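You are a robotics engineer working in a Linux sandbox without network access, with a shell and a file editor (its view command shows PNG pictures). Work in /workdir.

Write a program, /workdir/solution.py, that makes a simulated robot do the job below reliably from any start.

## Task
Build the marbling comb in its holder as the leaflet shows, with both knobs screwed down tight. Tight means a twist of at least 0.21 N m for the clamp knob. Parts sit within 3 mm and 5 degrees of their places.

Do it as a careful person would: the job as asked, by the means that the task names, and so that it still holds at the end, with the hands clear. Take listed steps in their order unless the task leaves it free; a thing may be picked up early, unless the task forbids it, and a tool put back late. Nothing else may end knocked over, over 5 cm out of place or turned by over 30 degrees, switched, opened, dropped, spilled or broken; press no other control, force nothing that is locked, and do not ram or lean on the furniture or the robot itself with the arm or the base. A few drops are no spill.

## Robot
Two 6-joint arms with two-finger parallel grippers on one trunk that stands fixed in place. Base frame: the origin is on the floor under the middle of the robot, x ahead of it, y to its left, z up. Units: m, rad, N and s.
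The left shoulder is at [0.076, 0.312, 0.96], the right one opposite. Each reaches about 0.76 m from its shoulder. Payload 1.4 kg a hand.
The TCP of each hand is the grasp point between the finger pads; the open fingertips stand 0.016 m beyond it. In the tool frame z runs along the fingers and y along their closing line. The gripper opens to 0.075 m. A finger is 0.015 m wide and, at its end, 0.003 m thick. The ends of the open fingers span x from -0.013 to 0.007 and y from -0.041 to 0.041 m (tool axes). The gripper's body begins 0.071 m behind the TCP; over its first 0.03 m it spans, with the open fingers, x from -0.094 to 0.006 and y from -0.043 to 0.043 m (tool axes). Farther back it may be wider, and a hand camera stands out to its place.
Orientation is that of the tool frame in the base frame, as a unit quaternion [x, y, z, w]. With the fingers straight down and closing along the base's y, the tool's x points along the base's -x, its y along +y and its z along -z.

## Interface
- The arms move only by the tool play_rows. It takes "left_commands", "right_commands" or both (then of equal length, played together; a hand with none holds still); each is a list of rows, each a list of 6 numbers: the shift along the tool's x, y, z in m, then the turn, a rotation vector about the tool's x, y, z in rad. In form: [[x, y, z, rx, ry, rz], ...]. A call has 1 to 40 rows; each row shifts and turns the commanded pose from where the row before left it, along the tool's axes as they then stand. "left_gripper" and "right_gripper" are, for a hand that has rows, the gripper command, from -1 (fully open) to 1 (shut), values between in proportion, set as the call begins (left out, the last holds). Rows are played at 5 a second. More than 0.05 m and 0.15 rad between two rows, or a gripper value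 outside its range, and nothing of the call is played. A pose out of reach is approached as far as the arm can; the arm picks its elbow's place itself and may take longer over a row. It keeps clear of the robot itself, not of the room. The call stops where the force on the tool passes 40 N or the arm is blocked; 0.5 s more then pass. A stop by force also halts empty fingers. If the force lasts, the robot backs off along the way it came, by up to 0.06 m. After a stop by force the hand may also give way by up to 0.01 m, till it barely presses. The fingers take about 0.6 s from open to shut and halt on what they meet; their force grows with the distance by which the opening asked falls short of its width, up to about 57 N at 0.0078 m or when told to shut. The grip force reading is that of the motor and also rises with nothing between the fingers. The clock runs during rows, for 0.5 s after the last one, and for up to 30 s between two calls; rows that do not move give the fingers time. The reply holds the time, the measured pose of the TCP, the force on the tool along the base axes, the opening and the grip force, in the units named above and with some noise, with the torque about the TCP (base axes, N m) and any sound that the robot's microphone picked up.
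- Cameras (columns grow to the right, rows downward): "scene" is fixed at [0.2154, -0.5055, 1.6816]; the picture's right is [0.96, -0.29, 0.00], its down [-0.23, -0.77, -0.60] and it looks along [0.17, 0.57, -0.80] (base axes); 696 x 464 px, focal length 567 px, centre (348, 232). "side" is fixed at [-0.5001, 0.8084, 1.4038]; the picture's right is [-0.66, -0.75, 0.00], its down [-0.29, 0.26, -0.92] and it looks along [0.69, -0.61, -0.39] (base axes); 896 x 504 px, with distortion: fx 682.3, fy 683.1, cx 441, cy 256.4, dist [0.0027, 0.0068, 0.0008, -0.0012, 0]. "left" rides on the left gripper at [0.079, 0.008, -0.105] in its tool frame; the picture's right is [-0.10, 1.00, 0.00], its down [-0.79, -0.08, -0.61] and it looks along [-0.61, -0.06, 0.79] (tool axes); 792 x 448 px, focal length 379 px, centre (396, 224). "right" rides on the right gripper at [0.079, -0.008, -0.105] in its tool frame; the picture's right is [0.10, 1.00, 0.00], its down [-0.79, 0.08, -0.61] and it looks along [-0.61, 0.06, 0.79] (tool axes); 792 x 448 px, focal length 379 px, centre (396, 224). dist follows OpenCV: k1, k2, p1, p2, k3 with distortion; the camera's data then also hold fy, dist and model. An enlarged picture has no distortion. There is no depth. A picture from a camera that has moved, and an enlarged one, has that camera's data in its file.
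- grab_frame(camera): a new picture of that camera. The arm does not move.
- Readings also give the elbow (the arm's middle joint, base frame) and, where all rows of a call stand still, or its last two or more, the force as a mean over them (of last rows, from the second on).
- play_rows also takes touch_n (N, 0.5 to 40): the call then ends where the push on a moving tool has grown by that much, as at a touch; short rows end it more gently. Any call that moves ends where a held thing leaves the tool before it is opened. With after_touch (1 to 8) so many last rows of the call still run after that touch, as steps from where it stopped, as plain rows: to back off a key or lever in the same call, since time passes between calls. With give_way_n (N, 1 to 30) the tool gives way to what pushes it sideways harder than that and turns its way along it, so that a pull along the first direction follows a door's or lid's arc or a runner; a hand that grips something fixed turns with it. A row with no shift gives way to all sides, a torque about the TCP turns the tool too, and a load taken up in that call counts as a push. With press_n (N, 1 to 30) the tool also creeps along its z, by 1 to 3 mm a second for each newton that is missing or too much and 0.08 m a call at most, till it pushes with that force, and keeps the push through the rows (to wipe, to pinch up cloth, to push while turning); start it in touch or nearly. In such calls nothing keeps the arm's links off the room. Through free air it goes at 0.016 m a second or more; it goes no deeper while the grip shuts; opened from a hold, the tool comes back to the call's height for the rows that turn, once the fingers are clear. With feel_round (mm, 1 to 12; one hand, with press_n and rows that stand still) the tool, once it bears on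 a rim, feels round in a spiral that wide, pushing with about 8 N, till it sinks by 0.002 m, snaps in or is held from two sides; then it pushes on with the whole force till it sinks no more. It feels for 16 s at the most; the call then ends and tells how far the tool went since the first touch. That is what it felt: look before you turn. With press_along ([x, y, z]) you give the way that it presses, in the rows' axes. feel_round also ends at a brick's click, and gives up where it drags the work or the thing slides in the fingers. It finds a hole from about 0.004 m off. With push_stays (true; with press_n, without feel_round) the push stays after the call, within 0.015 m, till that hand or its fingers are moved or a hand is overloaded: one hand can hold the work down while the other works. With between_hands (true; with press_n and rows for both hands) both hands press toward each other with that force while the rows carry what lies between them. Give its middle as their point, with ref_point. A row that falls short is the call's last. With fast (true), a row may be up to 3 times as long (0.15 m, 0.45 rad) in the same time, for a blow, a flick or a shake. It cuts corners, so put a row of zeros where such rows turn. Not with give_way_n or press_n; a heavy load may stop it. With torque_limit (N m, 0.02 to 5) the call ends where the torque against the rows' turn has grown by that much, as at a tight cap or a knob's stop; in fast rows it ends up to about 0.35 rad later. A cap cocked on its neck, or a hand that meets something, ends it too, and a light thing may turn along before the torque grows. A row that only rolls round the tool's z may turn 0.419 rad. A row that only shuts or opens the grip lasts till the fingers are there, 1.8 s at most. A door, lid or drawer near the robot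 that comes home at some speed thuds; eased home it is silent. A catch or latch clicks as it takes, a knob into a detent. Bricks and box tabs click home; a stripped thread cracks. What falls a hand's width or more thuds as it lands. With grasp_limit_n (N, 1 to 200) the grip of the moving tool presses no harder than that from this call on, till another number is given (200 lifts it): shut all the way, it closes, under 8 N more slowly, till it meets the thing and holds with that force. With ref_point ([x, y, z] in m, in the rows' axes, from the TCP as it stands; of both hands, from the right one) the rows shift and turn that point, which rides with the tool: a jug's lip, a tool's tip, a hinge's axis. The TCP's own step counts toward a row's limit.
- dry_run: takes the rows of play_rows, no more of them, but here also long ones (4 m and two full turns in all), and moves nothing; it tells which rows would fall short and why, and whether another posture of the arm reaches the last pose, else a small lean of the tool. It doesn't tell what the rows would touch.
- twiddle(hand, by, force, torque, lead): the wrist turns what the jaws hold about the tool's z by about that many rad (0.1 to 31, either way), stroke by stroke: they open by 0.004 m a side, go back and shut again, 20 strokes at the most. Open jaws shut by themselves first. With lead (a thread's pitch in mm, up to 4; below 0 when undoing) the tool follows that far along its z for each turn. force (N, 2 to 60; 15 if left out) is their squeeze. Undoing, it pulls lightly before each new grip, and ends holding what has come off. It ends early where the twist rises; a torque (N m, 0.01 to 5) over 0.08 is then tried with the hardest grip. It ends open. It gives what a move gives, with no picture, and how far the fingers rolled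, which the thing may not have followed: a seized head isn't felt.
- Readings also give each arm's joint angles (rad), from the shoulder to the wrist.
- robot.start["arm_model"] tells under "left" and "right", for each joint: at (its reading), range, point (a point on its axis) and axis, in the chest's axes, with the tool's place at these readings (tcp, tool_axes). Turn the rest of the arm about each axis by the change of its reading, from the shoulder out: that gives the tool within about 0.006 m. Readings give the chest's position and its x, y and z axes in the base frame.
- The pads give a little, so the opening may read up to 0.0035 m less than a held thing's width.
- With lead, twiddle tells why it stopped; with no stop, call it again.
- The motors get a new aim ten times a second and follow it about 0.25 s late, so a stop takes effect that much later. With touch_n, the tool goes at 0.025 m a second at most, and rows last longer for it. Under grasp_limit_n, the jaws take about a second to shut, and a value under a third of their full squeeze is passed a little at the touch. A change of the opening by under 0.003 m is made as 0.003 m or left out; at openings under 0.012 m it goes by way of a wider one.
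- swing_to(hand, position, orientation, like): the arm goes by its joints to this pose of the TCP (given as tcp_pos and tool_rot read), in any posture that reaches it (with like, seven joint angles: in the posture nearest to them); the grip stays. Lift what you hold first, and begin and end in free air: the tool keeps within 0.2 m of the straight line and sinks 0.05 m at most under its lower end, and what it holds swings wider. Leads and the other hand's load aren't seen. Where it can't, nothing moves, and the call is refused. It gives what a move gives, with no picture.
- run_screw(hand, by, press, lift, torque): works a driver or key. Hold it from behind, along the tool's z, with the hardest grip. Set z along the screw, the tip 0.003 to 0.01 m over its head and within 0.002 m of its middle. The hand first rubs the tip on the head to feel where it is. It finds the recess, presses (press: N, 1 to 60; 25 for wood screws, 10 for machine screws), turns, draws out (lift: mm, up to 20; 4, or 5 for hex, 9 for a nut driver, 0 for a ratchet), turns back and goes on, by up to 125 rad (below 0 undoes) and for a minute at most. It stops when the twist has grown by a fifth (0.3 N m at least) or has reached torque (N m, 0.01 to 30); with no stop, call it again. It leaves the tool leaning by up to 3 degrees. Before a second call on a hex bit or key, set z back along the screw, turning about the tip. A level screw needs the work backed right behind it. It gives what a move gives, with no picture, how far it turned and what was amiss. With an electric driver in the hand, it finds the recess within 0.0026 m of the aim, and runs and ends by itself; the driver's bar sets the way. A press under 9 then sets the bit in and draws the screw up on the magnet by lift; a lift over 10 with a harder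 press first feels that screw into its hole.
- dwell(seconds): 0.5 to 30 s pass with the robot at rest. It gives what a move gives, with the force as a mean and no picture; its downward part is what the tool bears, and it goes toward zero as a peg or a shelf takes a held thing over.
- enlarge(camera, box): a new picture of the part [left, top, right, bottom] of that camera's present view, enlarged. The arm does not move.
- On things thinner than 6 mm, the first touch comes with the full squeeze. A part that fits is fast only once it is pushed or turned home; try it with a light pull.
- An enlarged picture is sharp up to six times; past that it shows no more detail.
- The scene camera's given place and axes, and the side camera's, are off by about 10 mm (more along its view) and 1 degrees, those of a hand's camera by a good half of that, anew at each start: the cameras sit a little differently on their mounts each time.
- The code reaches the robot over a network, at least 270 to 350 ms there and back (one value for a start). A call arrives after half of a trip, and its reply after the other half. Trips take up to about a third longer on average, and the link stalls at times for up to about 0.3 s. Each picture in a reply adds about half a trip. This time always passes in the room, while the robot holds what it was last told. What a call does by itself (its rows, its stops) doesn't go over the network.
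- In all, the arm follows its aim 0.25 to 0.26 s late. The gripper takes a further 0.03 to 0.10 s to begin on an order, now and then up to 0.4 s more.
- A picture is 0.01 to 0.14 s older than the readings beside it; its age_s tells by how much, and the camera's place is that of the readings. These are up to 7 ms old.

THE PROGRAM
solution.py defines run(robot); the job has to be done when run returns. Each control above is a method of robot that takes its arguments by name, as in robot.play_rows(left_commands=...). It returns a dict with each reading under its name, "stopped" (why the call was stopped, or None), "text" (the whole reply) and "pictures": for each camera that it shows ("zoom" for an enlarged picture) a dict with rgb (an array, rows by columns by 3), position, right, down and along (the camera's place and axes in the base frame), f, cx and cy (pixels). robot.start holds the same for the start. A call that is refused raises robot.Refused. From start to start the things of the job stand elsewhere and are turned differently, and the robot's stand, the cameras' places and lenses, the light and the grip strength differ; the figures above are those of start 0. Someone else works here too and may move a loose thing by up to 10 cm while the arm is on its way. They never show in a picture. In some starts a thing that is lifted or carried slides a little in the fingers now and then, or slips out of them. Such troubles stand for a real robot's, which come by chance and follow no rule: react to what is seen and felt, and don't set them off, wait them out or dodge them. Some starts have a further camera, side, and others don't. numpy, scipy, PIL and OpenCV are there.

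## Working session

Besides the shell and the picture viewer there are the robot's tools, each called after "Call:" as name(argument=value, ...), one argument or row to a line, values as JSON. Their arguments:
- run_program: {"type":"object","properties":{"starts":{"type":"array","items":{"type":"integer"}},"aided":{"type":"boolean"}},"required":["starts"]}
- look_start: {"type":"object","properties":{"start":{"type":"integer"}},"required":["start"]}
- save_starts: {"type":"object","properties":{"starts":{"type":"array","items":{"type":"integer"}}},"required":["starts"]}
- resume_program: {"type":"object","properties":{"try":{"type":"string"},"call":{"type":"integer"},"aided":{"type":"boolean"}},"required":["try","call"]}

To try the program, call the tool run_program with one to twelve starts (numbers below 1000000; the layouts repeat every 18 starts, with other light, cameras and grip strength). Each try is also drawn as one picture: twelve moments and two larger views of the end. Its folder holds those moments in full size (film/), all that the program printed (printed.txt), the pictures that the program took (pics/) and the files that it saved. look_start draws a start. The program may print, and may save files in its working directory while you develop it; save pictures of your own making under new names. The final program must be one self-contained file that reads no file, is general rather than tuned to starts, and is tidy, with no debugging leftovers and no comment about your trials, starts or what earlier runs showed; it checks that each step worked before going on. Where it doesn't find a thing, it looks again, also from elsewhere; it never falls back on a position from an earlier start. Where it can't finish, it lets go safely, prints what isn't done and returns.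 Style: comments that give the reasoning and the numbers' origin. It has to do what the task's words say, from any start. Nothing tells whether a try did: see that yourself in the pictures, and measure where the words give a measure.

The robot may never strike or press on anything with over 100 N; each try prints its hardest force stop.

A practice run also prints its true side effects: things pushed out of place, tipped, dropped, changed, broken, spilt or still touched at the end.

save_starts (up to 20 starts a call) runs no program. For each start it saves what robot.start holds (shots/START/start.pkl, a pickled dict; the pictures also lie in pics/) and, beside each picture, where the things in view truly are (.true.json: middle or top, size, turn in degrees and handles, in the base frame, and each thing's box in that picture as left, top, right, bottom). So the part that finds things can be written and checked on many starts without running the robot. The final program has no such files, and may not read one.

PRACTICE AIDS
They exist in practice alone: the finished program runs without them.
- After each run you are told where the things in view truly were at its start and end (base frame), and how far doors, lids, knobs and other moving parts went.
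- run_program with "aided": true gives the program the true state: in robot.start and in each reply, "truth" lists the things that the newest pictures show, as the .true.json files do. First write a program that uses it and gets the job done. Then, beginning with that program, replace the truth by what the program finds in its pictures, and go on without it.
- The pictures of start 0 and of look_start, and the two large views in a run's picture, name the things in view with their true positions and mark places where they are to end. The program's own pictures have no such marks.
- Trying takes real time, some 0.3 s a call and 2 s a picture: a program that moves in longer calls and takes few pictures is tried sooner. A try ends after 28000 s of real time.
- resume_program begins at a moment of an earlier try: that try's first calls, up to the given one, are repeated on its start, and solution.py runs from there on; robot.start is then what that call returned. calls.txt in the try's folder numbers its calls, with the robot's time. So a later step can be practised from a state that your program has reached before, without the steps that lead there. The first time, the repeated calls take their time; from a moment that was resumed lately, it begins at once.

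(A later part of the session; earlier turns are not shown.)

Call:
run_program(
  starts=[184,185,186,187,188,189,190,191,193,194,196,197],
)

```text
start 184: the program ran to its end; ended at 1766 s after 774 calls; force stops 0; side effects: none; picture: runs/029_start184/film.png
truly, at the start (base frame, m): thin pin middle [0.501, 0.266, 0.774], turned 96.0 degrees; thick pin middle [0.505, 0.227, 0.774], turned 96.0 degrees; thin pin middle [0.54, 0.271, 0.774], turned 96.0 degrees; guide peg middle [0.335, 0.051, 0.746], turned 38.0 degrees; thick pin middle [0.581, 0.276, 0.774], turned 96.0 degrees; thin pin middle [0.584, 0.235, 0.774], turned 96.0 degrees; thick pin middle [0.62, 0.279, 0.774], turned 96.0 degrees; thin pin middle [0.624, 0.239, 0.774], turned 96.0 degrees; thick pin middle [0.403, -0.316, 0.774], turned 97.0 degrees; thin pin middle [0.41, -0.355, 0.774], turned 97.0 degrees; guide peg middle [0.353, -0.226, 0.746], turned 105.0 degrees; thick pin middle [0.449, -0.351, 0.774], turned 97.0 degrees; thin pin middle [0.484, -0.305, 0.774], turned 97.0 degrees; thick pin middle [0.489, -0.346, 0.774], turned 97.0 degrees; thin pin middle [0.524, -0.3, 0.774], turned 97.0 degrees; cork strip middle [0.485, -0.042, 0.754], turned -91.0 degrees
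truly, at the end (base frame, m): thin pin middle [0.561, -0.001, 0.792], turned 64.0 degrees; thick pin middle [0.586, -0.052, 0.792], turned 75.0 degrees; thin pin middle [0.562, -0.069, 0.792], turned 68.0 degrees; guide peg middle [0.574, 0.085, 0.801], turned 76.0 degrees; thin pin middle [0.562, -0.035, 0.792], turned 68.0 degrees; thin pin middle [0.561, 0.033, 0.792], turned 76.0 degrees; thick pin middle [0.586, -0.085, 0.792], turned -165.0 degrees; thin pin middle [0.562, -0.103, 0.792], turned 174.0 degrees; guide peg middle [0.574, -0.221, 0.801], turned 79.0 degrees; thick pin middle [0.586, -0.119, 0.792], turned 136.0 degrees; thin pin middle [0.562, -0.137, 0.792], turned 125.0 degrees; thick pin middle [0.586, -0.154, 0.792], turned -168.0 degrees; thin pin middle [0.562, -0.17, 0.792], turned 103.0 degrees; cork strip middle [0.574, -0.069, 0.825], turned -90.0 degrees; comb handle middle [0.575, -0.069, 0.847], turned 90.0 degrees; clamp knob middle [0.574, 0.059, 0.848], turned -29.0 degrees
A knob is down and holds a twist of 0.36 N m.
A knob is down and holds a twist of 0.36 N m.
The comb is built and both knobs are tight.

start 185: the program ran to its end; ended at 1899 s after 850 calls; force stops 0; side effects: none; picture: runs/029_start185/film.png
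truly, at the start (base frame, m): thin pin middle [0.395, 0.298, 0.774], turned 52.0 degrees; thick pin middle [0.371, 0.266, 0.774], turned 52.0 degrees; thin pin middle [0.427, 0.274, 0.774], turned 52.0 degrees; guide peg middle [0.512, 0.092, 0.746], turned -116.0 degrees; thick pin middle [0.46, 0.249, 0.774], turned 52.0 degrees; thin pin middle [0.434, 0.217, 0.774], turned 52.0 degrees; thick pin middle [0.49, 0.225, 0.774], turned 52.0 degrees; thin pin middle [0.465, 0.193, 0.774], turned 52.0 degrees; thick pin middle [0.371, -0.232, 0.774], turned 89.0 degrees; thin pin middle [0.371, -0.271, 0.774], turned 89.0 degrees; guide peg middle [0.607, -0.256, 0.746], turned -50.0 degrees; thick pin middle [0.411, -0.274, 0.774], turned 89.0 degrees; thin pin middle [0.452, -0.233, 0.774], turned 89.0 degrees; thick pin middle [0.451, -0.275, 0.774], turned 89.0 degrees; thin pin middle [0.493, -0.234, 0.774], turned 89.0 degrees; cork strip middle [0.437, -0.014, 0.754], turned -90.0 degrees
truly, at the end (base frame, m): thin pin middle [0.562, 0.049, 0.792], turned 21.0 degrees; thick pin middle [0.587, -0.002, 0.792], turned 15.0 degrees; thin pin middle [0.562, 0.083, 0.792], turned 31.0 degrees; guide peg middle [0.575, 0.134, 0.801], turned 36.0 degrees; thick pin middle [0.587, 0.066, 0.792], turned 32.0 degrees; thin pin middle [0.562, 0.015, 0.792], turned 34.0 degrees; thick pin middle [0.587, 0.032, 0.792], turned 48.0 degrees; thin pin middle [0.562, -0.019, 0.792], turned 35.0 degrees; thick pin middle [0.587, -0.07, 0.792], turned 122.0 degrees; thin pin middle [0.562, -0.087, 0.792], turned 108.0 degrees; thick pin middle [0.587, -0.104, 0.792], turned 110.0 degrees; thin pin middle [0.562, -0.053, 0.792], turned 107.0 degrees; thick pin middle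 [0.587, -0.036, 0.792], turned 137.0 degrees; thin pin middle [0.562, -0.121, 0.792], turned 104.0 degrees; cork strip middle [0.575, -0.02, 0.825], turned -90.0 degrees; comb handle middle [0.575, -0.02, 0.847], turned -90.0 degrees
A knob is down and holds a twist of 0.35 N m.
A knob is down and holds a twist of 0.36 N m.
The comb is built and both knobs are tight.

start 186: the program ran to its end; ended at 2504 s after 1067 calls; force stops 0; side effects: none; picture: runs/029_start186/film.png
truly, at the start (base frame, m): thin pin middle [0.435, 0.274, 0.774], turned 90.0 degrees; thick pin middle [0.435, 0.234, 0.774], turned 90.0 degrees; thin pin middle [0.475, 0.274, 0.774], turned 90.0 degrees; guide peg middle [0.555, -0.065, 0.746], turned 122.0 degrees; thick pin middle [0.516, 0.275, 0.774], turned 90.0 degrees; thin pin middle [0.515, 0.234, 0.774], turned 90.0 degrees; thick pin middle [0.555, 0.274, 0.774], turned 90.0 degrees; thin pin middle [0.555, 0.234, 0.774], turned 90.0 degrees; thick pin middle [0.434, -0.275, 0.774], turned 90.0 degrees; thin pin middle [0.435, -0.314, 0.774], turned 90.0 degrees; guide peg middle [0.677, -0.329, 0.746], turned 32.0 degrees; thick pin middle [0.475, -0.316, 0.774], turned 90.0 degrees; thin pin middle [0.516, -0.274, 0.774], turned 90.0 degrees; thick pin middle [0.515, -0.316, 0.774], turned 90.0 degrees; thin pin middle [0.556, -0.275, 0.774], turned 90.0 degrees; cork strip middle [0.508, -0.02, 0.754], turned -90.0 degrees
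truly, at the end (base frame, m): thin pin middle [0.612, 0.083, 0.792], turned 105.0 degrees; thick pin middle [0.637, -0.002, 0.792], turned 65.0 degrees; thin pin middle [0.612, 0.049, 0.792], turned 61.0 degrees; guide peg middle [0.624, 0.134, 0.801], turned 135.0 degrees; thick pin middle [0.637, 0.066, 0.792], turned 43.0 degrees; thin pin middle [0.612, -0.019, 0.792], turned 73.0 degrees; thick pin middle [0.637, 0.032, 0.792], turned 94.0 degrees; thin pin middle [0.612, 0.015, 0.792], turned 53.0 degrees; thick pin middle [0.637, -0.036, 0.792], turned 44.0 degrees; thin pin middle [0.612, -0.053, 0.792], turned 72.0 degrees; guide peg middle [0.624, -0.172, 0.801], turned 15.0 degrees; thick pin middle [0.637, -0.07, 0.792], turned 177.0 degrees; thin pin middle [0.612, -0.121, 0.792], turned 94.0 degrees; thick pin middle [0.636, -0.104, 0.792], turned -43.0 degrees; thin pin middle [0.612, -0.087, 0.792], turned 124.0 degrees; cork strip middle [0.625, -0.019, 0.825], turned -90.0 degrees
A knob is down and holds a twist of 0.37 N m.
A knob is down and holds a twist of 0.36 N m.
The comb is built and both knobs are tight.

start 187: the program ran to its end; ended at 2003 s after 923 calls; force stops 0; side effects: none; picture: runs/029_start187/film.png
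truly, at the start (base frame, m): thin pin middle [0.344, 0.284, 0.774], turned 94.0 degrees; thick pin middle [0.347, 0.244, 0.774], turned 94.0 degrees; thin pin middle [0.384, 0.286, 0.774], turned 94.0 degrees; guide peg middle [0.563, 0.323, 0.746], turned -158.0 degrees; thick pin middle [0.425, 0.29, 0.774], turned 94.0 degrees; thin pin middle [0.427, 0.249, 0.774], turned 94.0 degrees; thick pin middle [0.464, 0.291, 0.774], turned 94.0 degrees; thin pin middle [0.466, 0.251, 0.774], turned 94.0 degrees; thick pin middle [0.437, -0.191, 0.774], turned 77.0 degrees; thin pin middle [0.429, -0.23, 0.774], turned 77.0 degrees; guide peg middle [0.305, 0.035, 0.746], turned 137.0 degrees; thick pin middle [0.467, -0.241, 0.774], turned 77.0 degrees; thin pin middle [0.516, -0.208, 0.774], turned 77.0 degrees; thick pin middle [0.506, -0.249, 0.774], turned 77.0 degrees; thin pin middle [0.556, -0.218, 0.774], turned 77.0 degrees; cork strip middle [0.461, 0.017, 0.754], turned -95.0 degrees
truly, at the end (base frame, m): thin pin middle [0.562, 0.031, 0.792], turned 45.0 degrees; thick pin middle [0.587, 0.048, 0.792], turned 134.0 degrees; thin pin middle [0.562, 0.133, 0.792], turned 71.0 degrees; guide peg middle [0.575, 0.183, 0.801], turned 77.0 degrees; thick pin middle [0.587, 0.116, 0.792], turned 165.0 degrees; thin pin middle [0.562, 0.065, 0.792], turned 75.0 degrees; thick pin middle [0.587, 0.081, 0.792], turned 105.0 degrees; thin pin middle [0.563, 0.099, 0.792], turned 70.0 degrees; thick pin middle [0.587, -0.02, 0.792], turned 105.0 degrees; thin pin middle [0.562, -0.003, 0.792], turned 106.0 degrees; guide peg middle [0.574, -0.122, 0.801], turned 75.0 degrees; thick pin middle [0.587, 0.014, 0.792], turned 75.0 degrees; thin pin middle [0.562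, -0.037, 0.792], turned 96.0 degrees; thick pin middle [0.587, -0.054, 0.792], turned 99.0 degrees; thin pin middle [0.562, -0.071, 0.792], turned 105.0 degrees; cork strip middle [0.575, 0.031, 0.825], turned -90.0 degrees
A knob is down and holds a twist of 0.41 N m.
A knob is down and holds a twist of 0.36 N m.
The comb is built and both knobs are tight.

start 188: the program ran to its end; ended at 2101 s after 885 calls; force stops 0; side effects: none; picture: runs/029_start188/film.png
truly, at the start (base frame, m): thin pin middle [0.403, 0.379, 0.774], turned 95.0 degrees; thick pin middle [0.406, 0.339, 0.774], turned 95.0 degrees; thin pin middle [0.442, 0.383, 0.774], turned 95.0 degrees; guide peg middle [0.577, 0.456, 0.746], turned -91.0 degrees; thick pin middle [0.483, 0.387, 0.774], turned 95.0 degrees; thin pin middle [0.486, 0.346, 0.774], turned 95.0 degrees; thick pin middle [0.522, 0.389, 0.774], turned 95.0 degrees; thin pin middle [0.525, 0.35, 0.774], turned 95.0 degrees; thick pin middle [0.368, -0.182, 0.774], turned 108.0 degrees; thin pin middle [0.381, -0.219, 0.774], turned 108.0 degrees; guide peg middle [0.652, -0.064, 0.746], turned 117.0 degrees; thick pin middle [0.419, -0.208, 0.774], turned 108.0 degrees; thin pin middle [0.445, -0.156, 0.774], turned 108.0 degrees; thick pin middle [0.457, -0.196, 0.774], turned 108.0 degrees; thin pin middle [0.484, -0.145, 0.774], turned 108.0 degrees; cork strip middle [0.473, 0.06, 0.754], turned -84.0 degrees
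truly, at the end (base frame, m): thin pin middle [0.563, 0.183, 0.792], turned 21.0 degrees; thick pin middle [0.588, 0.166, 0.792], turned 15.0 degrees; thin pin middle [0.563, 0.149, 0.792], turned 64.0 degrees; guide peg middle [0.576, 0.234, 0.801], turned 132.0 degrees; thick pin middle [0.588, 0.132, 0.792], turned 75.0 degrees; thin pin middle [0.562, 0.115, 0.792], turned 58.0 degrees; thick pin middle [0.587, 0.098, 0.792], turned 48.0 degrees; thin pin middle [0.563, 0.081, 0.792], turned 61.0 degrees; thick pin middle [0.587, 0.064, 0.792], turned 135.0 degrees; thin pin middle [0.562, 0.013, 0.792], turned 139.0 degrees; guide peg middle [0.574, -0.072, 0.801], turned 54.0 degrees; thick pin middle [0.587, -0.004, 0.792], turned 134.0 degrees; thin pin middle [0.562, 0.047, 0.792], turned 139.0 degrees; thick pin middle [0.587, 0.03, 0.792], turned 130.0 degrees; thin pin middle [0.562, -0.021, 0.792], turned 113.0 degrees; cork strip middle [0.575, 0.081, 0.825], turned -90.0 degrees
A knob is down and holds a twist of 0.38 N m.
A knob is down and holds a twist of 0.38 N m.
The comb is built and both knobs are tight.

start 189: the program ran to its end; ended at 1328 s after 675 calls; force stops 0; side effects: none; picture: runs/029_start189/film.png
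truly, at the start (base frame, m): thin pin middle [0.441, 0.342, 0.774], turned 120.0 degrees; thick pin middle [0.461, 0.308, 0.774], turned 120.0 degrees; thin pin middle [0.476, 0.362, 0.774], turned 120.0 degrees; guide peg middle [0.748, 0.389, 0.746], turned 40.0 degrees; thick pin middle [0.511, 0.384, 0.774], turned 120.0 degrees; thin pin middle [0.53, 0.348, 0.774], turned 120.0 degrees; thick pin middle [0.545, 0.403, 0.774], turned 120.0 degrees; thin pin middle [0.565, 0.368, 0.774], turned 120.0 degrees; thick pin middle [0.448, -0.148, 0.774], turned 88.0 degrees; thin pin middle [0.448, -0.187, 0.774], turned 88.0 degrees; guide peg middle [0.359, 0.03, 0.746], turned -106.0 degrees; thick pin middle [0.487, -0.19, 0.774], turned 88.0 degrees; thin pin middle [0.529, -0.15, 0.774], turned 88.0 degrees; thick pin middle [0.527, -0.191, 0.774], turned 88.0 degrees; thin pin middle [0.57, -0.152, 0.774], turned 88.0 degrees; cork strip middle [0.499, 0.056, 0.754], turned -91.0 degrees
truly, at the end (base frame, m): thin pin middle [0.611, 0.182, 0.793], turned 127.0 degrees; thick pin middle [0.637, 0.165, 0.793], turned 109.0 degrees; thin pin middle [0.611, 0.148, 0.793], turned 85.0 degrees; guide peg middle [0.625, -0.072, 0.802], turned 44.0 degrees; thick pin middle [0.637, 0.131, 0.793], turned 80.0 degrees; thin pin middle [0.612, 0.08, 0.793], turned 99.0 degrees; thick pin middle [0.637, 0.098, 0.793], turned 77.0 degrees; thin pin middle [0.612, 0.114, 0.793], turned 106.0 degrees; thick pin middle [0.637, 0.03, 0.793], turned 96.0 degrees; thin pin middle [0.612, 0.046, 0.793], turned -105.0 degrees; guide peg middle [0.675, -0.006, 0.746], turned 173.0 degrees; thick pin middle [0.637, 0.063, 0.793], turned 106.0 degrees; thin pin middle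 [0.612, -0.022, 0.793], turned 109.0 degrees; thick pin middle [0.637, -0.004, 0.793], turned 103.0 degrees; thin pin middle [0.612, 0.013, 0.793], turned 101.0 degrees; cork strip middle [0.498, 0.057, 0.754], turned -91.0 degrees
Trouble: a thin pin has slipped out of the fingers.
Trouble: a guide peg does not seem to sit in its place.
Trouble: no guide peg is in sight.
Trouble: no guide peg is in sight.
Trouble: no guide peg is in sight.
Trouble: no guide peg is in sight.
Trouble: no guide peg is in sight.
Trouble: no guide peg is in sight.
Not fitted: guide peg, cork strip, clamp bar, knob, knob

start 190: the program ran to its end; ended at 2118 s after 941 calls; force stops 0; side effects: none; picture: runs/029_start190/film.png
truly, at the start (base frame, m): thin pin middle [0.451, 0.206, 0.774], turned 93.0 degrees; thick pin middle [0.453, 0.166, 0.774], turned 93.0 degrees; thin pin middle [0.491, 0.208, 0.774], turned 93.0 degrees; guide peg middle [0.527, 0.3, 0.746], turned 144.0 degrees; thick pin middle [0.532, 0.211, 0.774], turned 93.0 degrees; thin pin middle [0.533, 0.17, 0.774], turned 93.0 degrees; thick pin middle [0.571, 0.212, 0.774], turned 93.0 degrees; thin pin middle [0.573, 0.172, 0.774], turned 93.0 degrees; thick pin middle [0.501, -0.334, 0.774], turned 75.0 degrees; thin pin middle [0.492, -0.373, 0.774], turned 75.0 degrees; guide peg middle [0.58, -0.281, 0.746], turned 92.0 degrees; thick pin middle [0.529, -0.385, 0.774], turned 75.0 degrees; thin pin middle [0.579, -0.355, 0.774], turned 75.0 degrees; thick pin middle [0.568, -0.395, 0.774], turned 75.0 degrees; thin pin middle [0.618, -0.367, 0.774], turned 75.0 degrees; cork strip middle [0.578, -0.033, 0.754], turned -90.0 degrees
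truly, at the end (base frame, m): thin pin middle [0.662, -0.069, 0.792], turned 63.0 degrees; thick pin middle [0.687, -0.052, 0.792], turned 15.0 degrees; thin pin middle [0.662, -0.035, 0.792], turned 71.0 degrees; guide peg middle [0.674, 0.085, 0.801], turned 77.0 degrees; thick pin middle [0.687, 0.016, 0.792], turned 40.0 degrees; thin pin middle [0.662, -0.001, 0.792], turned 78.0 degrees; thick pin middle [0.687, -0.018, 0.792], turned 137.0 degrees; thin pin middle [0.662, 0.034, 0.792], turned 75.0 degrees; thick pin middle [0.687, -0.085, 0.792], turned 133.0 degrees; thin pin middle [0.662, -0.17, 0.792], turned 93.0 degrees; guide peg middle [0.674, -0.221, 0.801], turned 105.0 degrees; thick pin middle [0.687, -0.153, 0.792], turned -171.0 degrees; thin pin middle [0.662, -0.103, 0.792], turned 104.0 degrees; thick pin middle [0.687, -0.12, 0.792], turned 104.0 degrees; thin pin middle [0.662, -0.136, 0.792], turned 92.0 degrees; cork strip middle [0.675, -0.068, 0.825], turned -90.0 degrees
A knob is down and holds a twist of 0.37 N m.
A knob is down and holds a twist of 0.36 N m.
The comb is built and both knobs are tight.

start 191: the program ran to its end; ended at 2558 s after 1091 calls; force stops 0; side effects: none; picture: runs/029_start191/film.png
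truly, at the start (base frame, m): thin pin middle [0.416, 0.231, 0.774], turned 67.0 degrees; thick pin middle [0.401, 0.195, 0.774], turned 67.0 degrees; thin pin middle [0.453, 0.216, 0.774], turned 67.0 degrees; guide peg middle [0.305, 0.142, 0.746], turned 47.0 degrees; thick pin middle [0.492, 0.2, 0.774], turned 67.0 degrees; thin pin middle [0.475, 0.163, 0.774], turned 67.0 degrees; thick pin middle [0.527, 0.185, 0.774], turned 67.0 degrees; thin pin middle [0.511, 0.148, 0.774], turned 67.0 degrees; thick pin middle [0.449, -0.314, 0.774], turned 99.0 degrees; thin pin middle [0.456, -0.353, 0.774], turned 99.0 degrees; guide peg middle [0.629, -0.381, 0.746], turned -54.0 degrees; thick pin middle [0.495, -0.349, 0.774], turned 99.0 degrees; thin pin middle [0.529, -0.301, 0.774], turned 99.0 degrees; thick pin middle [0.535, -0.343, 0.774], turned 99.0 degrees; thin pin middle [0.569, -0.296, 0.774], turned 99.0 degrees; cork strip middle [0.464, -0.066, 0.754], turned -97.0 degrees
truly, at the end (base frame, m): thin pin middle [0.562, -0.037, 0.792], turned 39.0 degrees; thick pin middle [0.587, -0.054, 0.792], turned 70.0 degrees; thin pin middle [0.562, 0.031, 0.792], turned 58.0 degrees; guide peg middle [0.574, 0.083, 0.801], turned 57.0 degrees; thick pin middle [0.587, -0.02, 0.792], turned 37.0 degrees; thin pin middle [0.562, -0.071, 0.792], turned 46.0 degrees; thick pin middle [0.587, 0.014, 0.792], turned 42.0 degrees; thin pin middle [0.562, -0.003, 0.792], turned 60.0 degrees; thick pin middle [0.587, -0.088, 0.792], turned 108.0 degrees; thin pin middle [0.563, -0.105, 0.792], turned 128.0 degrees; guide peg middle [0.575, -0.223, 0.801], turned 81.0 degrees; thick pin middle [0.587, -0.121, 0.792], turned 120.0 degrees; thin pin middle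 [0.563, -0.173, 0.792], turned 125.0 degrees; thick pin middle [0.587, -0.155, 0.792], turned 139.0 degrees; thin pin middle [0.563, -0.139, 0.792], turned 125.0 degrees; cork strip middle [0.574, -0.07, 0.825], turned -90.0 degrees
Trouble: a clamp bar is not where it was.
Trouble: a cork strip has slipped out of the fingers.
Trouble: the left hand stopped on its way: fell short.
Trouble: a clamp bar does not go home.
Trouble: a clamp bar does not go home.
Trouble: a clamp bar does not go home.
Trouble: a clamp bar does not go home.
Trouble: a clamp bar does not go home.
Not fitted: clamp bar, knob, knob

start 193: the program ran to its end; ended at 2183 s after 946 calls; force stops 0; side effects: none; picture: runs/029_start193/film.png
truly, at the start (base frame, m): thin pin middle [0.44, 0.207, 0.774], turned 78.0 degrees; thick pin middle [0.432, 0.168, 0.774], turned 78.0 degrees; thin pin middle [0.48, 0.199, 0.774], turned 78.0 degrees; guide peg middle [0.697, 0.24, 0.746], turned -93.0 degrees; thick pin middle [0.52, 0.191, 0.774], turned 78.0 degrees; thin pin middle [0.51, 0.151, 0.774], turned 78.0 degrees; thick pin middle [0.558, 0.182, 0.774], turned 78.0 degrees; thin pin middle [0.549, 0.143, 0.774], turned 78.0 degrees; thick pin middle [0.471, -0.299, 0.774], turned 72.0 degrees; thin pin middle [0.46, -0.337, 0.774], turned 72.0 degrees; guide peg middle [0.38, -0.39, 0.746], turned -172.0 degrees; thick pin middle [0.496, -0.351, 0.774], turned 72.0 degrees; thin pin middle [0.548, -0.324, 0.774], turned 72.0 degrees; thick pin middle [0.534, -0.363, 0.774], turned 72.0 degrees; thin pin middle [0.586, -0.338, 0.774], turned 72.0 degrees; cork strip middle [0.521, -0.081, 0.754], turned -96.0 degrees
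truly, at the end (base frame, m): thin pin middle [0.612, -0.069, 0.792], turned 45.0 degrees; thick pin middle [0.637, -0.052, 0.792], turned 44.0 degrees; thin pin middle [0.612, 0.033, 0.792], turned 63.0 degrees; guide peg middle [0.625, 0.084, 0.801], turned 75.0 degrees; thick pin middle [0.637, -0.018, 0.792], turned 45.0 degrees; thin pin middle [0.612, -0.034, 0.792], turned 72.0 degrees; thick pin middle [0.637, 0.016, 0.792], turned 101.0 degrees; thin pin middle [0.612, -0.001, 0.792], turned 75.0 degrees; thick pin middle [0.636, -0.086, 0.792], turned 96.0 degrees; thin pin middle [0.612, -0.103, 0.792], turned 92.0 degrees; guide peg middle [0.624, -0.221, 0.801], turned 50.0 degrees; thick pin middle [0.636, -0.12, 0.792], turned 105.0 degrees; thin pin middle [0.612, -0.137, 0.792], turned 92.0 degrees; thick pin middle [0.636, -0.153, 0.792], turned 47.0 degrees; thin pin middle [0.611, -0.17, 0.792], turned 92.0 degrees; cork strip middle [0.624, -0.068, 0.825], turned -90.0 degrees
A knob is down and holds a twist of 0.37 N m.
A knob is down and holds a twist of 0.35 N m.
The comb is built and both knobs are tight.

start 194: the program ran to its end; ended at 2685 s after 1126 calls; force stops 0; side effects: none; picture: runs/029_start194/film.png
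truly, at the start (base frame, m): thin pin middle [0.435, 0.224, 0.774], turned 90.0 degrees; thick pin middle [0.435, 0.184, 0.774], turned 90.0 degrees; thin pin middle [0.475, 0.224, 0.774], turned 90.0 degrees; guide peg middle [0.612, 0.162, 0.746], turned -151.0 degrees; thick pin middle [0.516, 0.225, 0.774], turned 90.0 degrees; thin pin middle [0.515, 0.184, 0.774], turned 90.0 degrees; thick pin middle [0.555, 0.224, 0.774], turned 90.0 degrees; thin pin middle [0.555, 0.184, 0.774], turned 90.0 degrees; thick pin middle [0.434, -0.325, 0.774], turned 90.0 degrees; thin pin middle [0.436, -0.364, 0.774], turned 90.0 degrees; guide peg middle [0.712, -0.12, 0.746], turned -32.0 degrees; thick pin middle [0.475, -0.366, 0.774], turned 90.0 degrees; thin pin middle [0.516, -0.324, 0.774], turned 90.0 degrees; thick pin middle [0.515, -0.366, 0.774], turned 90.0 degrees; thin pin middle [0.556, -0.325, 0.774], turned 90.0 degrees; cork strip middle [0.508, -0.07, 0.754], turned -90.0 degrees
truly, at the end (base frame, m): thin pin middle [0.613, -0.069, 0.792], turned 59.0 degrees; thick pin middle [0.637, -0.052, 0.792], turned 74.0 degrees; thin pin middle [0.613, 0.033, 0.792], turned 79.0 degrees; guide peg middle [0.626, 0.084, 0.801], turned 45.0 degrees; thick pin middle [0.638, -0.018, 0.792], turned 106.0 degrees; thin pin middle [0.613, -0.001, 0.792], turned 72.0 degrees; thick pin middle [0.638, 0.016, 0.792], turned -170.0 degrees; thin pin middle [0.613, -0.035, 0.792], turned 74.0 degrees; thick pin middle [0.637, -0.086, 0.792], turned 163.0 degrees; thin pin middle [0.613, -0.103, 0.792], turned 150.0 degrees; thick pin middle [0.637, -0.12, 0.792], turned 105.0 degrees; thin pin middle [0.612, -0.136, 0.792], turned 110.0 degrees; thick pin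 middle [0.637, -0.154, 0.792], turned 166.0 degrees; thin pin middle [0.612, -0.17, 0.792], turned 108.0 degrees; cork strip middle [0.625, -0.068, 0.825], turned -90.0 degrees; comb handle middle [0.626, -0.068, 0.847], turned -90.0 degrees
A knob is down and holds a twist of 0.35 N m.
A knob is down and holds a twist of 0.35 N m.
The comb is built and both knobs are tight.

start 196: the program ran to its end; ended at 2227 s after 999 calls; force stops 0; side effects: none; picture: runs/029_start196/film.png
truly, at the start (base frame, m): thin pin middle [0.491, 0.284, 0.774], turned 97.0 degrees; thick pin middle [0.496, 0.244, 0.774], turned 97.0 degrees; thin pin middle [0.531, 0.289, 0.774], turned 97.0 degrees; guide peg middle [0.373, 0.242, 0.746], turned -155.0 degrees; thick pin middle [0.571, 0.295, 0.774], turned 97.0 degrees; thin pin middle [0.575, 0.254, 0.774], turned 97.0 degrees; thick pin middle [0.61, 0.299, 0.774], turned 97.0 degrees; thin pin middle [0.615, 0.259, 0.774], turned 97.0 degrees; thick pin middle [0.473, -0.279, 0.774], turned 120.0 degrees; thin pin middle [0.494, -0.312, 0.774], turned 120.0 degrees; guide peg middle [0.561, -0.122, 0.746], turned 170.0 degrees; thick pin middle [0.529, -0.293, 0.774], turned 120.0 degrees; thin pin middle [0.543, -0.237, 0.774], turned 120.0 degrees; thick pin middle [0.563, -0.273, 0.774], turned 120.0 degrees; thin pin middle [0.578, -0.217, 0.774], turned 120.0 degrees; cork strip middle [0.508, 0.03, 0.754], turned -90.0 degrees
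truly, at the end (base frame, m): thin pin middle [0.613, 0.065, 0.792], turned 78.0 degrees; thick pin middle [0.638, 0.116, 0.792], turned 75.0 degrees; thin pin middle [0.613, 0.031, 0.792], turned 89.0 degrees; guide peg middle [0.625, 0.184, 0.801], turned 75.0 degrees; thick pin middle [0.638, 0.082, 0.792], turned 78.0 degrees; thin pin middle [0.613, 0.133, 0.792], turned 89.0 degrees; thick pin middle [0.637, 0.048, 0.792], turned 76.0 degrees; thin pin middle [0.613, 0.099, 0.792], turned 79.0 degrees; thick pin middle [0.637, 0.014, 0.792], turned -165.0 degrees; thin pin middle [0.612, -0.003, 0.792], turned 154.0 degrees; guide peg middle [0.624, -0.122, 0.801], turned 72.0 degrees; thick pin middle [0.637, -0.054, 0.792], turned 112.0 degrees; thin pin middle [0.612, -0.037, 0.792], turned 132.0 degrees; thick pin middle [0.637, -0.02, 0.792], turned 132.0 degrees; thin pin middle [0.612, -0.071, 0.792], turned 133.0 degrees; cork strip middle [0.626, 0.031, 0.825], turned -90.0 degrees
A knob is down and holds a twist of 0.35 N m.
A knob is down and holds a twist of 0.35 N m.
The comb is built and both knobs are tight.

start 197: the program ran to its end; ended at 2277 s after 990 calls; force stops 0; side effects: none; picture: runs/029_start197/film.png
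truly, at the start (base frame, m): thin pin middle [0.464, 0.325, 0.774], turned 93.0 degrees; thick pin middle [0.466, 0.285, 0.774], turned 93.0 degrees; thin pin middle [0.504, 0.327, 0.774], turned 93.0 degrees; guide peg middle [0.398, 0.237, 0.746], turned -31.0 degrees; thick pin middle [0.545, 0.33, 0.774], turned 93.0 degrees; thin pin middle [0.546, 0.289, 0.774], turned 93.0 degrees; thick pin middle [0.584, 0.331, 0.774], turned 93.0 degrees; thin pin middle [0.586, 0.291, 0.774], turned 93.0 degrees; thick pin middle [0.403, -0.278, 0.774], turned 116.0 degrees; thin pin middle [0.421, -0.312, 0.774], turned 116.0 degrees; guide peg middle [0.595, -0.261, 0.746], turned 95.0 degrees; thick pin middle [0.458, -0.297, 0.774], turned 116.0 degrees; thin pin middle [0.476, -0.242, 0.774], turned 116.0 degrees; thick pin middle [0.494, -0.28, 0.774], turned 116.0 degrees; thin pin middle [0.513, -0.225, 0.774], turned 116.0 degrees; cork strip middle [0.508, -0.02, 0.754], turned -90.0 degrees
truly, at the end (base frame, m): thin pin middle [0.613, 0.083, 0.792], turned 45.0 degrees; thick pin middle [0.638, 0.066, 0.792], turned 44.0 degrees; thin pin middle [0.612, -0.019, 0.792], turned 45.0 degrees; guide peg middle [0.625, 0.134, 0.801], turned 76.0 degrees; thick pin middle [0.637, -0.002, 0.792], turned 74.0 degrees; thin pin middle [0.612, 0.015, 0.792], turned 76.0 degrees; thick pin middle [0.637, 0.032, 0.792], turned -110.0 degrees; thin pin middle [0.613, 0.049, 0.792], turned 72.0 degrees; thick pin middle [0.637, -0.036, 0.792], turned 126.0 degrees; thin pin middle [0.612, -0.053, 0.792], turned -178.0 degrees; guide peg middle [0.624, -0.171, 0.801], turned 109.0 degrees; thick pin middle [0.637, -0.07, 0.792], turned 163.0 degrees; thin pin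 middle [0.612, -0.087, 0.792], turned 128.0 degrees; thick pin middle [0.637, -0.103, 0.792], turned 135.0 degrees; thin pin middle [0.612, -0.121, 0.792], turned 125.0 degrees; cork strip middle [0.625, -0.018, 0.825], turned -90.0 degrees
A knob is down and holds a twist of 0.36 N m.
A knob is down and holds a twist of 0.36 N m.
The comb is built and both knobs are tight.
```

```bash
cd /workdir; kill -- -$(cat dev/timer.pid) 2>/dev/null; pgrep -af "sleep|pkill|robot_link"; cmp solution.py solution_029.py && echo same; for s in 184 185 186 187 188 189 190 191 193 194 196 197; do echo "$s $(ls runs/029_start$s/pics | wc -l) pics; last $(ls -t runs/029_start$s/pics | head -1) $(date -r runs/029_start$s/pics/$(ls -t runs/029_start$s/pics | head -1) +%H:%M) printed $(date -r runs/029_start$s/printed.txt +%H:%M)"; done; ls runs/029_start189/pics | tail -5
```

```text
same
184 348 pics; last 000_left.json 00:00 printed 04:46
185 388 pics; last 000_left.json 00:00 printed 04:53
186 468 pics; last 000_left.json 00:00 printed 06:02
187 394 pics; last 000_left.json 00:00 printed 05:44
188 400 pics; last 000_left.json 00:00 printed 05:22
189 438 pics; last 000_left.json 00:00 printed 02:58
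190 386 pics; last 000_left.json 00:00 printed 05:26
191 482 pics; last 000_left.json 00:00 printed 04:37
193 406 pics; last 000_left.json 00:00 printed 05:47
194 438 pics; last 000_left.json 00:00 printed 06:08
196 398 pics; last 000_left.json 00:00 printed 05:36
197 398 pics; last 000_left.json 00:00 printed 05:38
724_right.png
726_right.json
726_right.png
728_right.json
728_right.png
```

View /workdir/runs/029_start191/film.png

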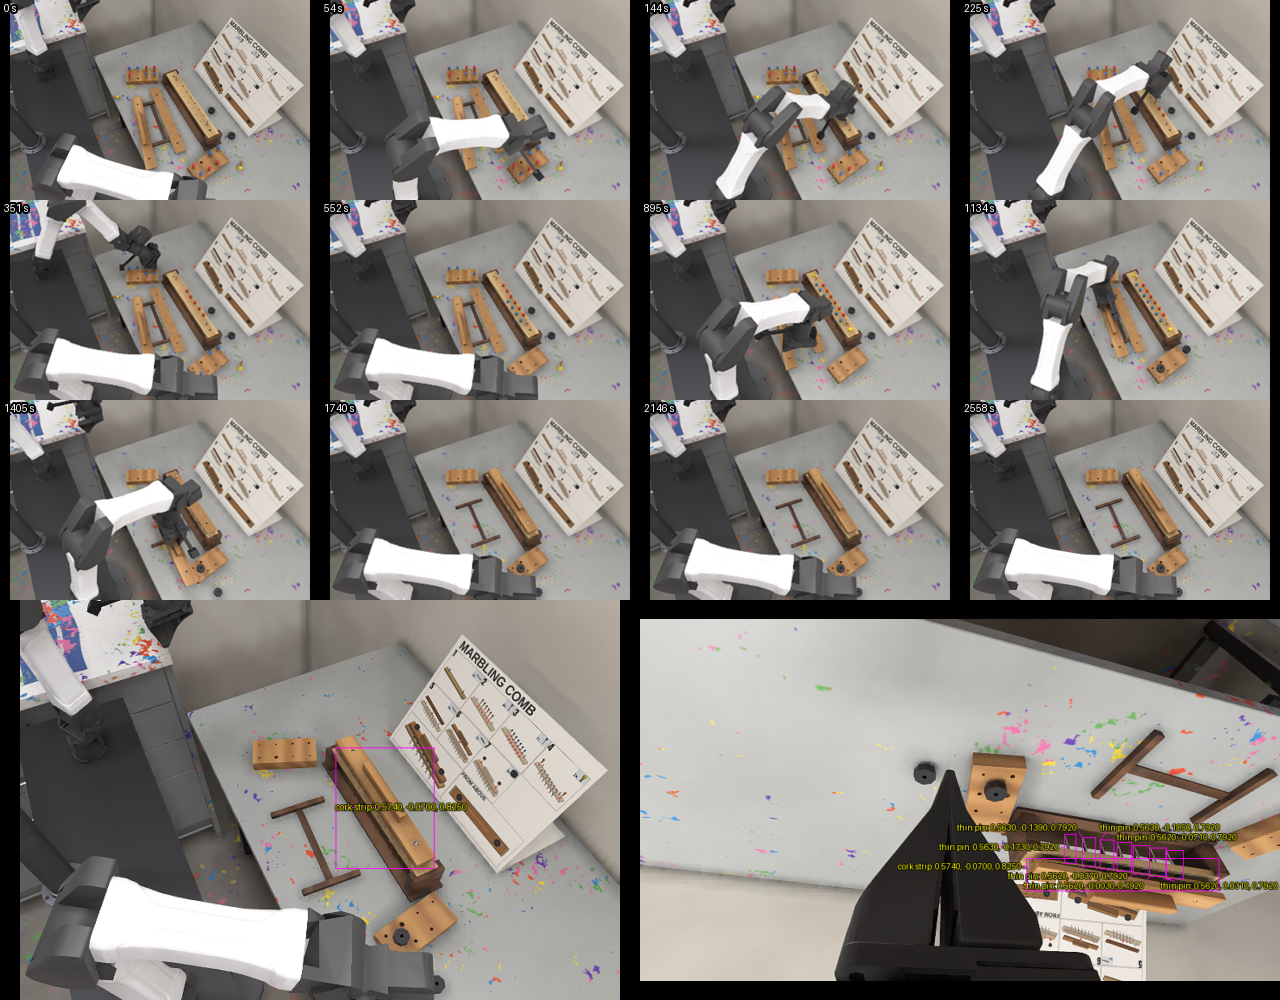

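View /workdir/runs/029_start189/film.png

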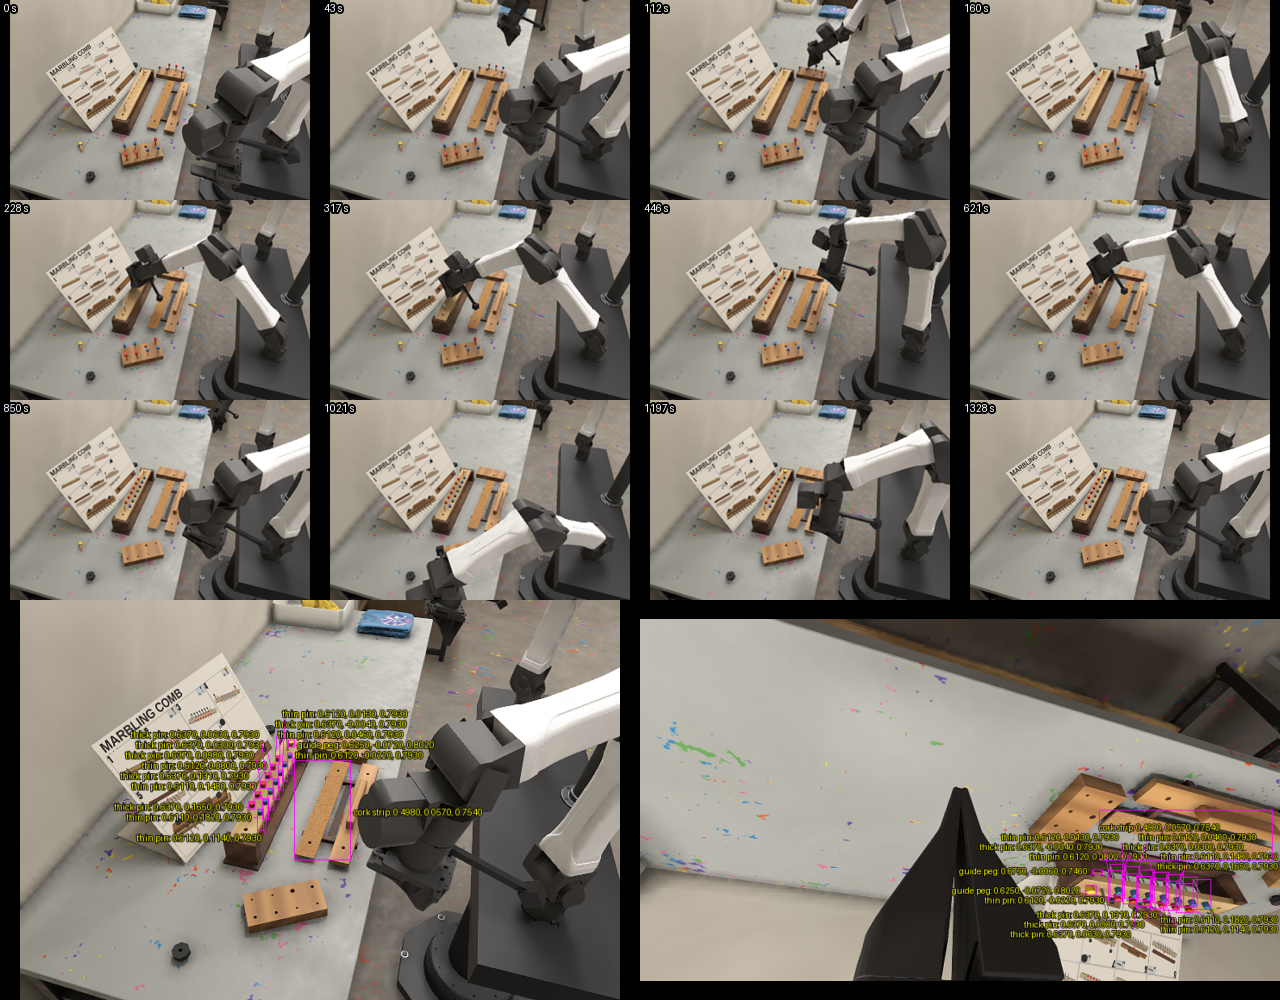

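```bash
cd /workdir && cmp solution.py solution_029.py && echo identical && python -c "import ast;ast.parse(open('solution.py').read());print('parses')" && wc -l solution.py && grep -nE "open\(|pickle|truth|DEV|imwrite|np\.load|\.save\(" solution.py | head; ls; ls -d */ | head -50
```

```text
identical
parses
2503 solution.py
build.py
dev
pics
runs
shots
solution.py
solution_023.py
solution_028.py
solution_029.py
src
src_021
src_023
src_024
src_028
src_029
start0
v
dev/
pics/
runs/
shots/
src/
src_021/
src_023/
src_024/
src_028/
src_029/
start0/
v/
```

```bash
cd /workdir && ls runs | tail -20; ls runs/*029* | head -40; d=$(ls -d runs/*029*/* | head -3); for x in $d; do echo $x; ls $x | head; done
```

```text
028_start150
028_start151
028_start152
028_start154
028_start156
028_start158
028_start159
028_start176
029_start184
029_start185
029_start186
029_start187
029_start188
029_start189
029_start190
029_start191
029_start193
029_start194
029_start196
029_start197
runs/029_start184:
calls.txt
film
film.png
pics
printed.txt
solution.py

runs/029_start185:
calls.txt
film
film.png
pics
printed.txt
solution.py

runs/029_start186:
calls.txt
film
film.png
pics
printed.txt
solution.py

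runs/029_start187:
calls.txt
film
film.png
pics
printed.txt
solution.py

runs/029_start188:
calls.txt
film
film.png
pics
printed.txt
solution.py

runs/029_start184/calls.txt
runs/029_start184/calls.txt
runs/029_start184/film
00_0s.png
01_53s.png
02_122s.png
03_192s.png
04_274s.png
05_425s.png
06_588s.png
07_862s.png
08_1009s.png
09_1247s.png
runs/029_start184/film.png
runs/029_start184/film.png
```

```bash
cd /workdir && ls runs/029_start184/film; python -c "
from PIL import Image
import glob
for f in sorted(glob.glob('runs/029_start184/film/*'))[-4:]+['runs/029_start184/film.png']:
    print(f, Image.open(f).size)
"; for s in 184 185 186 187 188 189 190 191 193 194 196 197; do echo "== $s"; tail -n 4 runs/029_start$s/printed.txt | cut -c1-200; done
```

```text
00_0s.png
01_53s.png
02_122s.png
03_192s.png
04_274s.png
05_425s.png
06_588s.png
07_862s.png
08_1009s.png
09_1247s.png
10_1457s.png
11_1766s.png
runs/029_start184/film/08_1009s.png (640, 400)
runs/029_start184/film/09_1247s.png (640, 400)
runs/029_start184/film/10_1457s.png (640, 400)
runs/029_start184/film/11_1766s.png (640, 400)
runs/029_start184/film.png (1280, 1000)
== 184
A knob is down and holds a twist of 0.36 N m.
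A knob is down and holds a twist of 0.36 N m.
The comb is built and both knobs are tight.
== 185
A knob is down and holds a twist of 0.35 N m.
A knob is down and holds a twist of 0.36 N m.
The comb is built and both knobs are tight.
== 186
A knob is down and holds a twist of 0.37 N m.
A knob is down and holds a twist of 0.36 N m.
The comb is built and both knobs are tight.
== 187
A knob is down and holds a twist of 0.41 N m.
A knob is down and holds a twist of 0.36 N m.
The comb is built and both knobs are tight.
== 188
A knob is down and holds a twist of 0.38 N m.
A knob is down and holds a twist of 0.38 N m.
The comb is built and both knobs are tight.
== 189
Trouble: no guide peg is in sight.
Trouble: no guide peg is in sight.
Trouble: no guide peg is in sight.
Not fitted: guide peg, cork strip, clamp bar, knob, knob
== 190
A knob is down and holds a twist of 0.37 N m.
A knob is down and holds a twist of 0.36 N m.
The comb is built and both knobs are tight.
== 191
Trouble: a clamp bar does not go home.
Trouble: a clamp bar does not go home.
Trouble: a clamp bar does not go home.
Not fitted: clamp bar, knob, knob
== 193
A knob is down and holds a twist of 0.37 N m.
A knob is down and holds a twist of 0.35 N m.
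The comb is built and both knobs are tight.
== 194
A knob is down and holds a twist of 0.35 N m.
A knob is down and holds a twist of 0.35 N m.
The comb is built and both knobs are tight.
== 196
A knob is down and holds a twist of 0.35 N m.
A knob is down and holds a twist of 0.35 N m.
The comb is built and both knobs are tight.
== 197
A knob is down and holds a twist of 0.36 N m.
A knob is down and holds a twist of 0.36 N m.
The comb is built and both knobs are tight.
```

View /workdir/runs/029_start184/film.png

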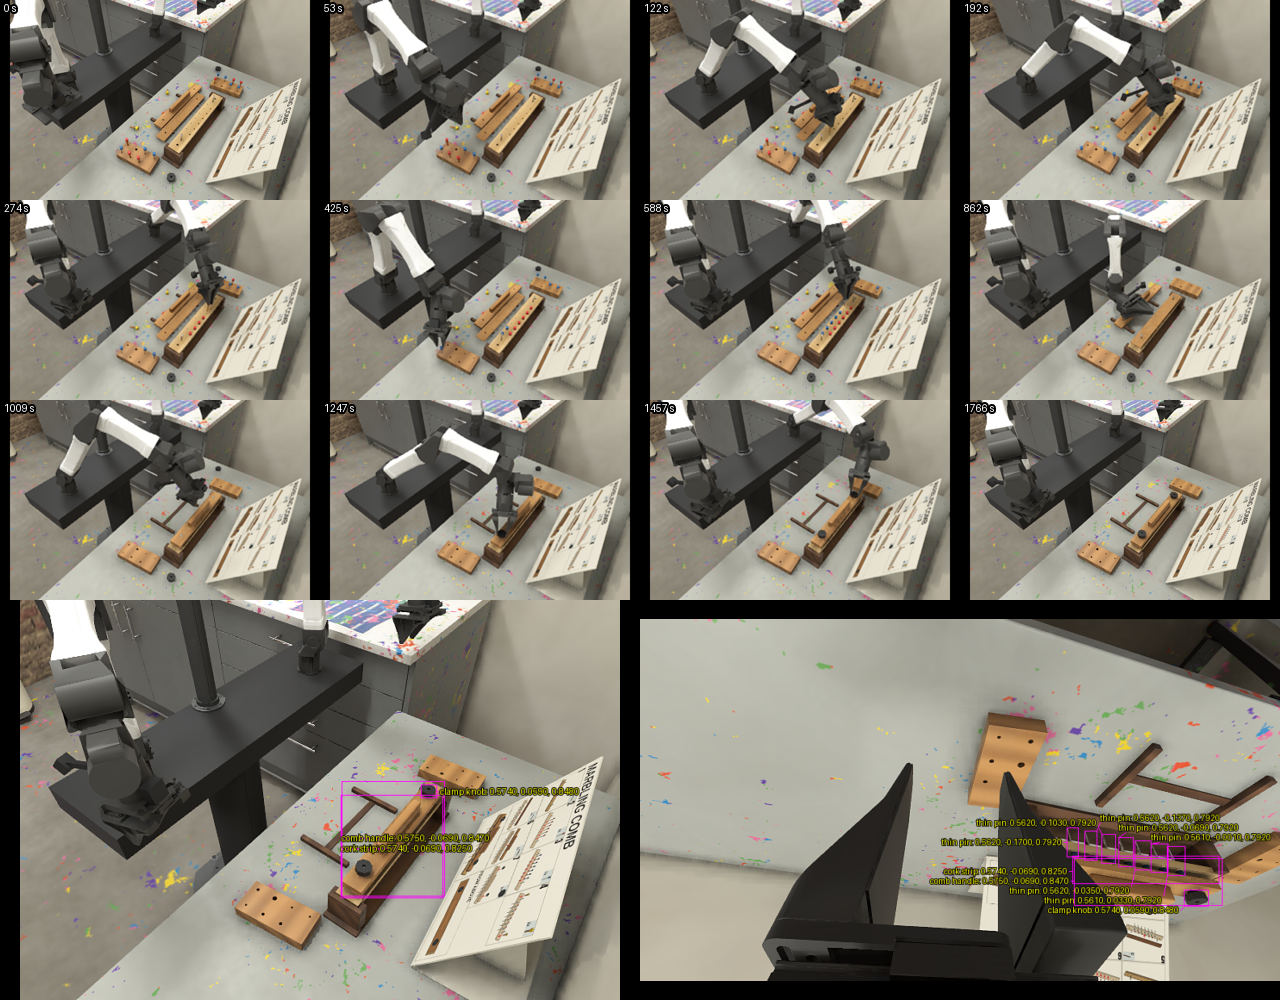

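```bash
cd /workdir && python -c "
from PIL import Image, ImageDraw
import glob
S=[184,185,186,187,188,189,190,191,193,194,196,197]
for k in range(2):
    M=Image.new('RGB',(1920,800))
    for i,s in enumerate(S[6*k:6*k+6]):
        f=sorted(glob.glob(f'runs/029_start{s}/film/*'))[-1]
        im=Image.open(f).convert('RGB'); d=ImageDraw.Draw(im); d.rectangle([0,0,150,16],fill='black'); d.text((3,3),f'{s} '+f.split('/')[-1],fill='white')
        M.paste(im,((i%3)*640,(i//3)*400))
    M.save(f'v/ends029_{k}.png')
"; for s in 184 185 186 187 188 189 190 191 193 194 196 197; do echo "== $s"; grep -viE "knob is down|comb is built" runs/029_start$s/printed.txt | cut -c1-140 | uniq -c | head -24; done
```

```text
== 184
== 185
== 186
== 187
== 188
== 189
      1 Trouble: a thin pin has slipped out of the fingers.
      1 Trouble: a guide peg does not seem to sit in its place.
      6 Trouble: no guide peg is in sight.
      1 Not fitted: guide peg, cork strip, clamp bar, knob, knob
== 190
== 191
      1 Trouble: a clamp bar is not where it was.
      1 Trouble: a cork strip has slipped out of the fingers.
      1 Trouble: the left hand stopped on its way: fell short.
      5 Trouble: a clamp bar does not go home.
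      1 Not fitted: clamp bar, knob, knob
== 193
== 194
== 196
== 197
```

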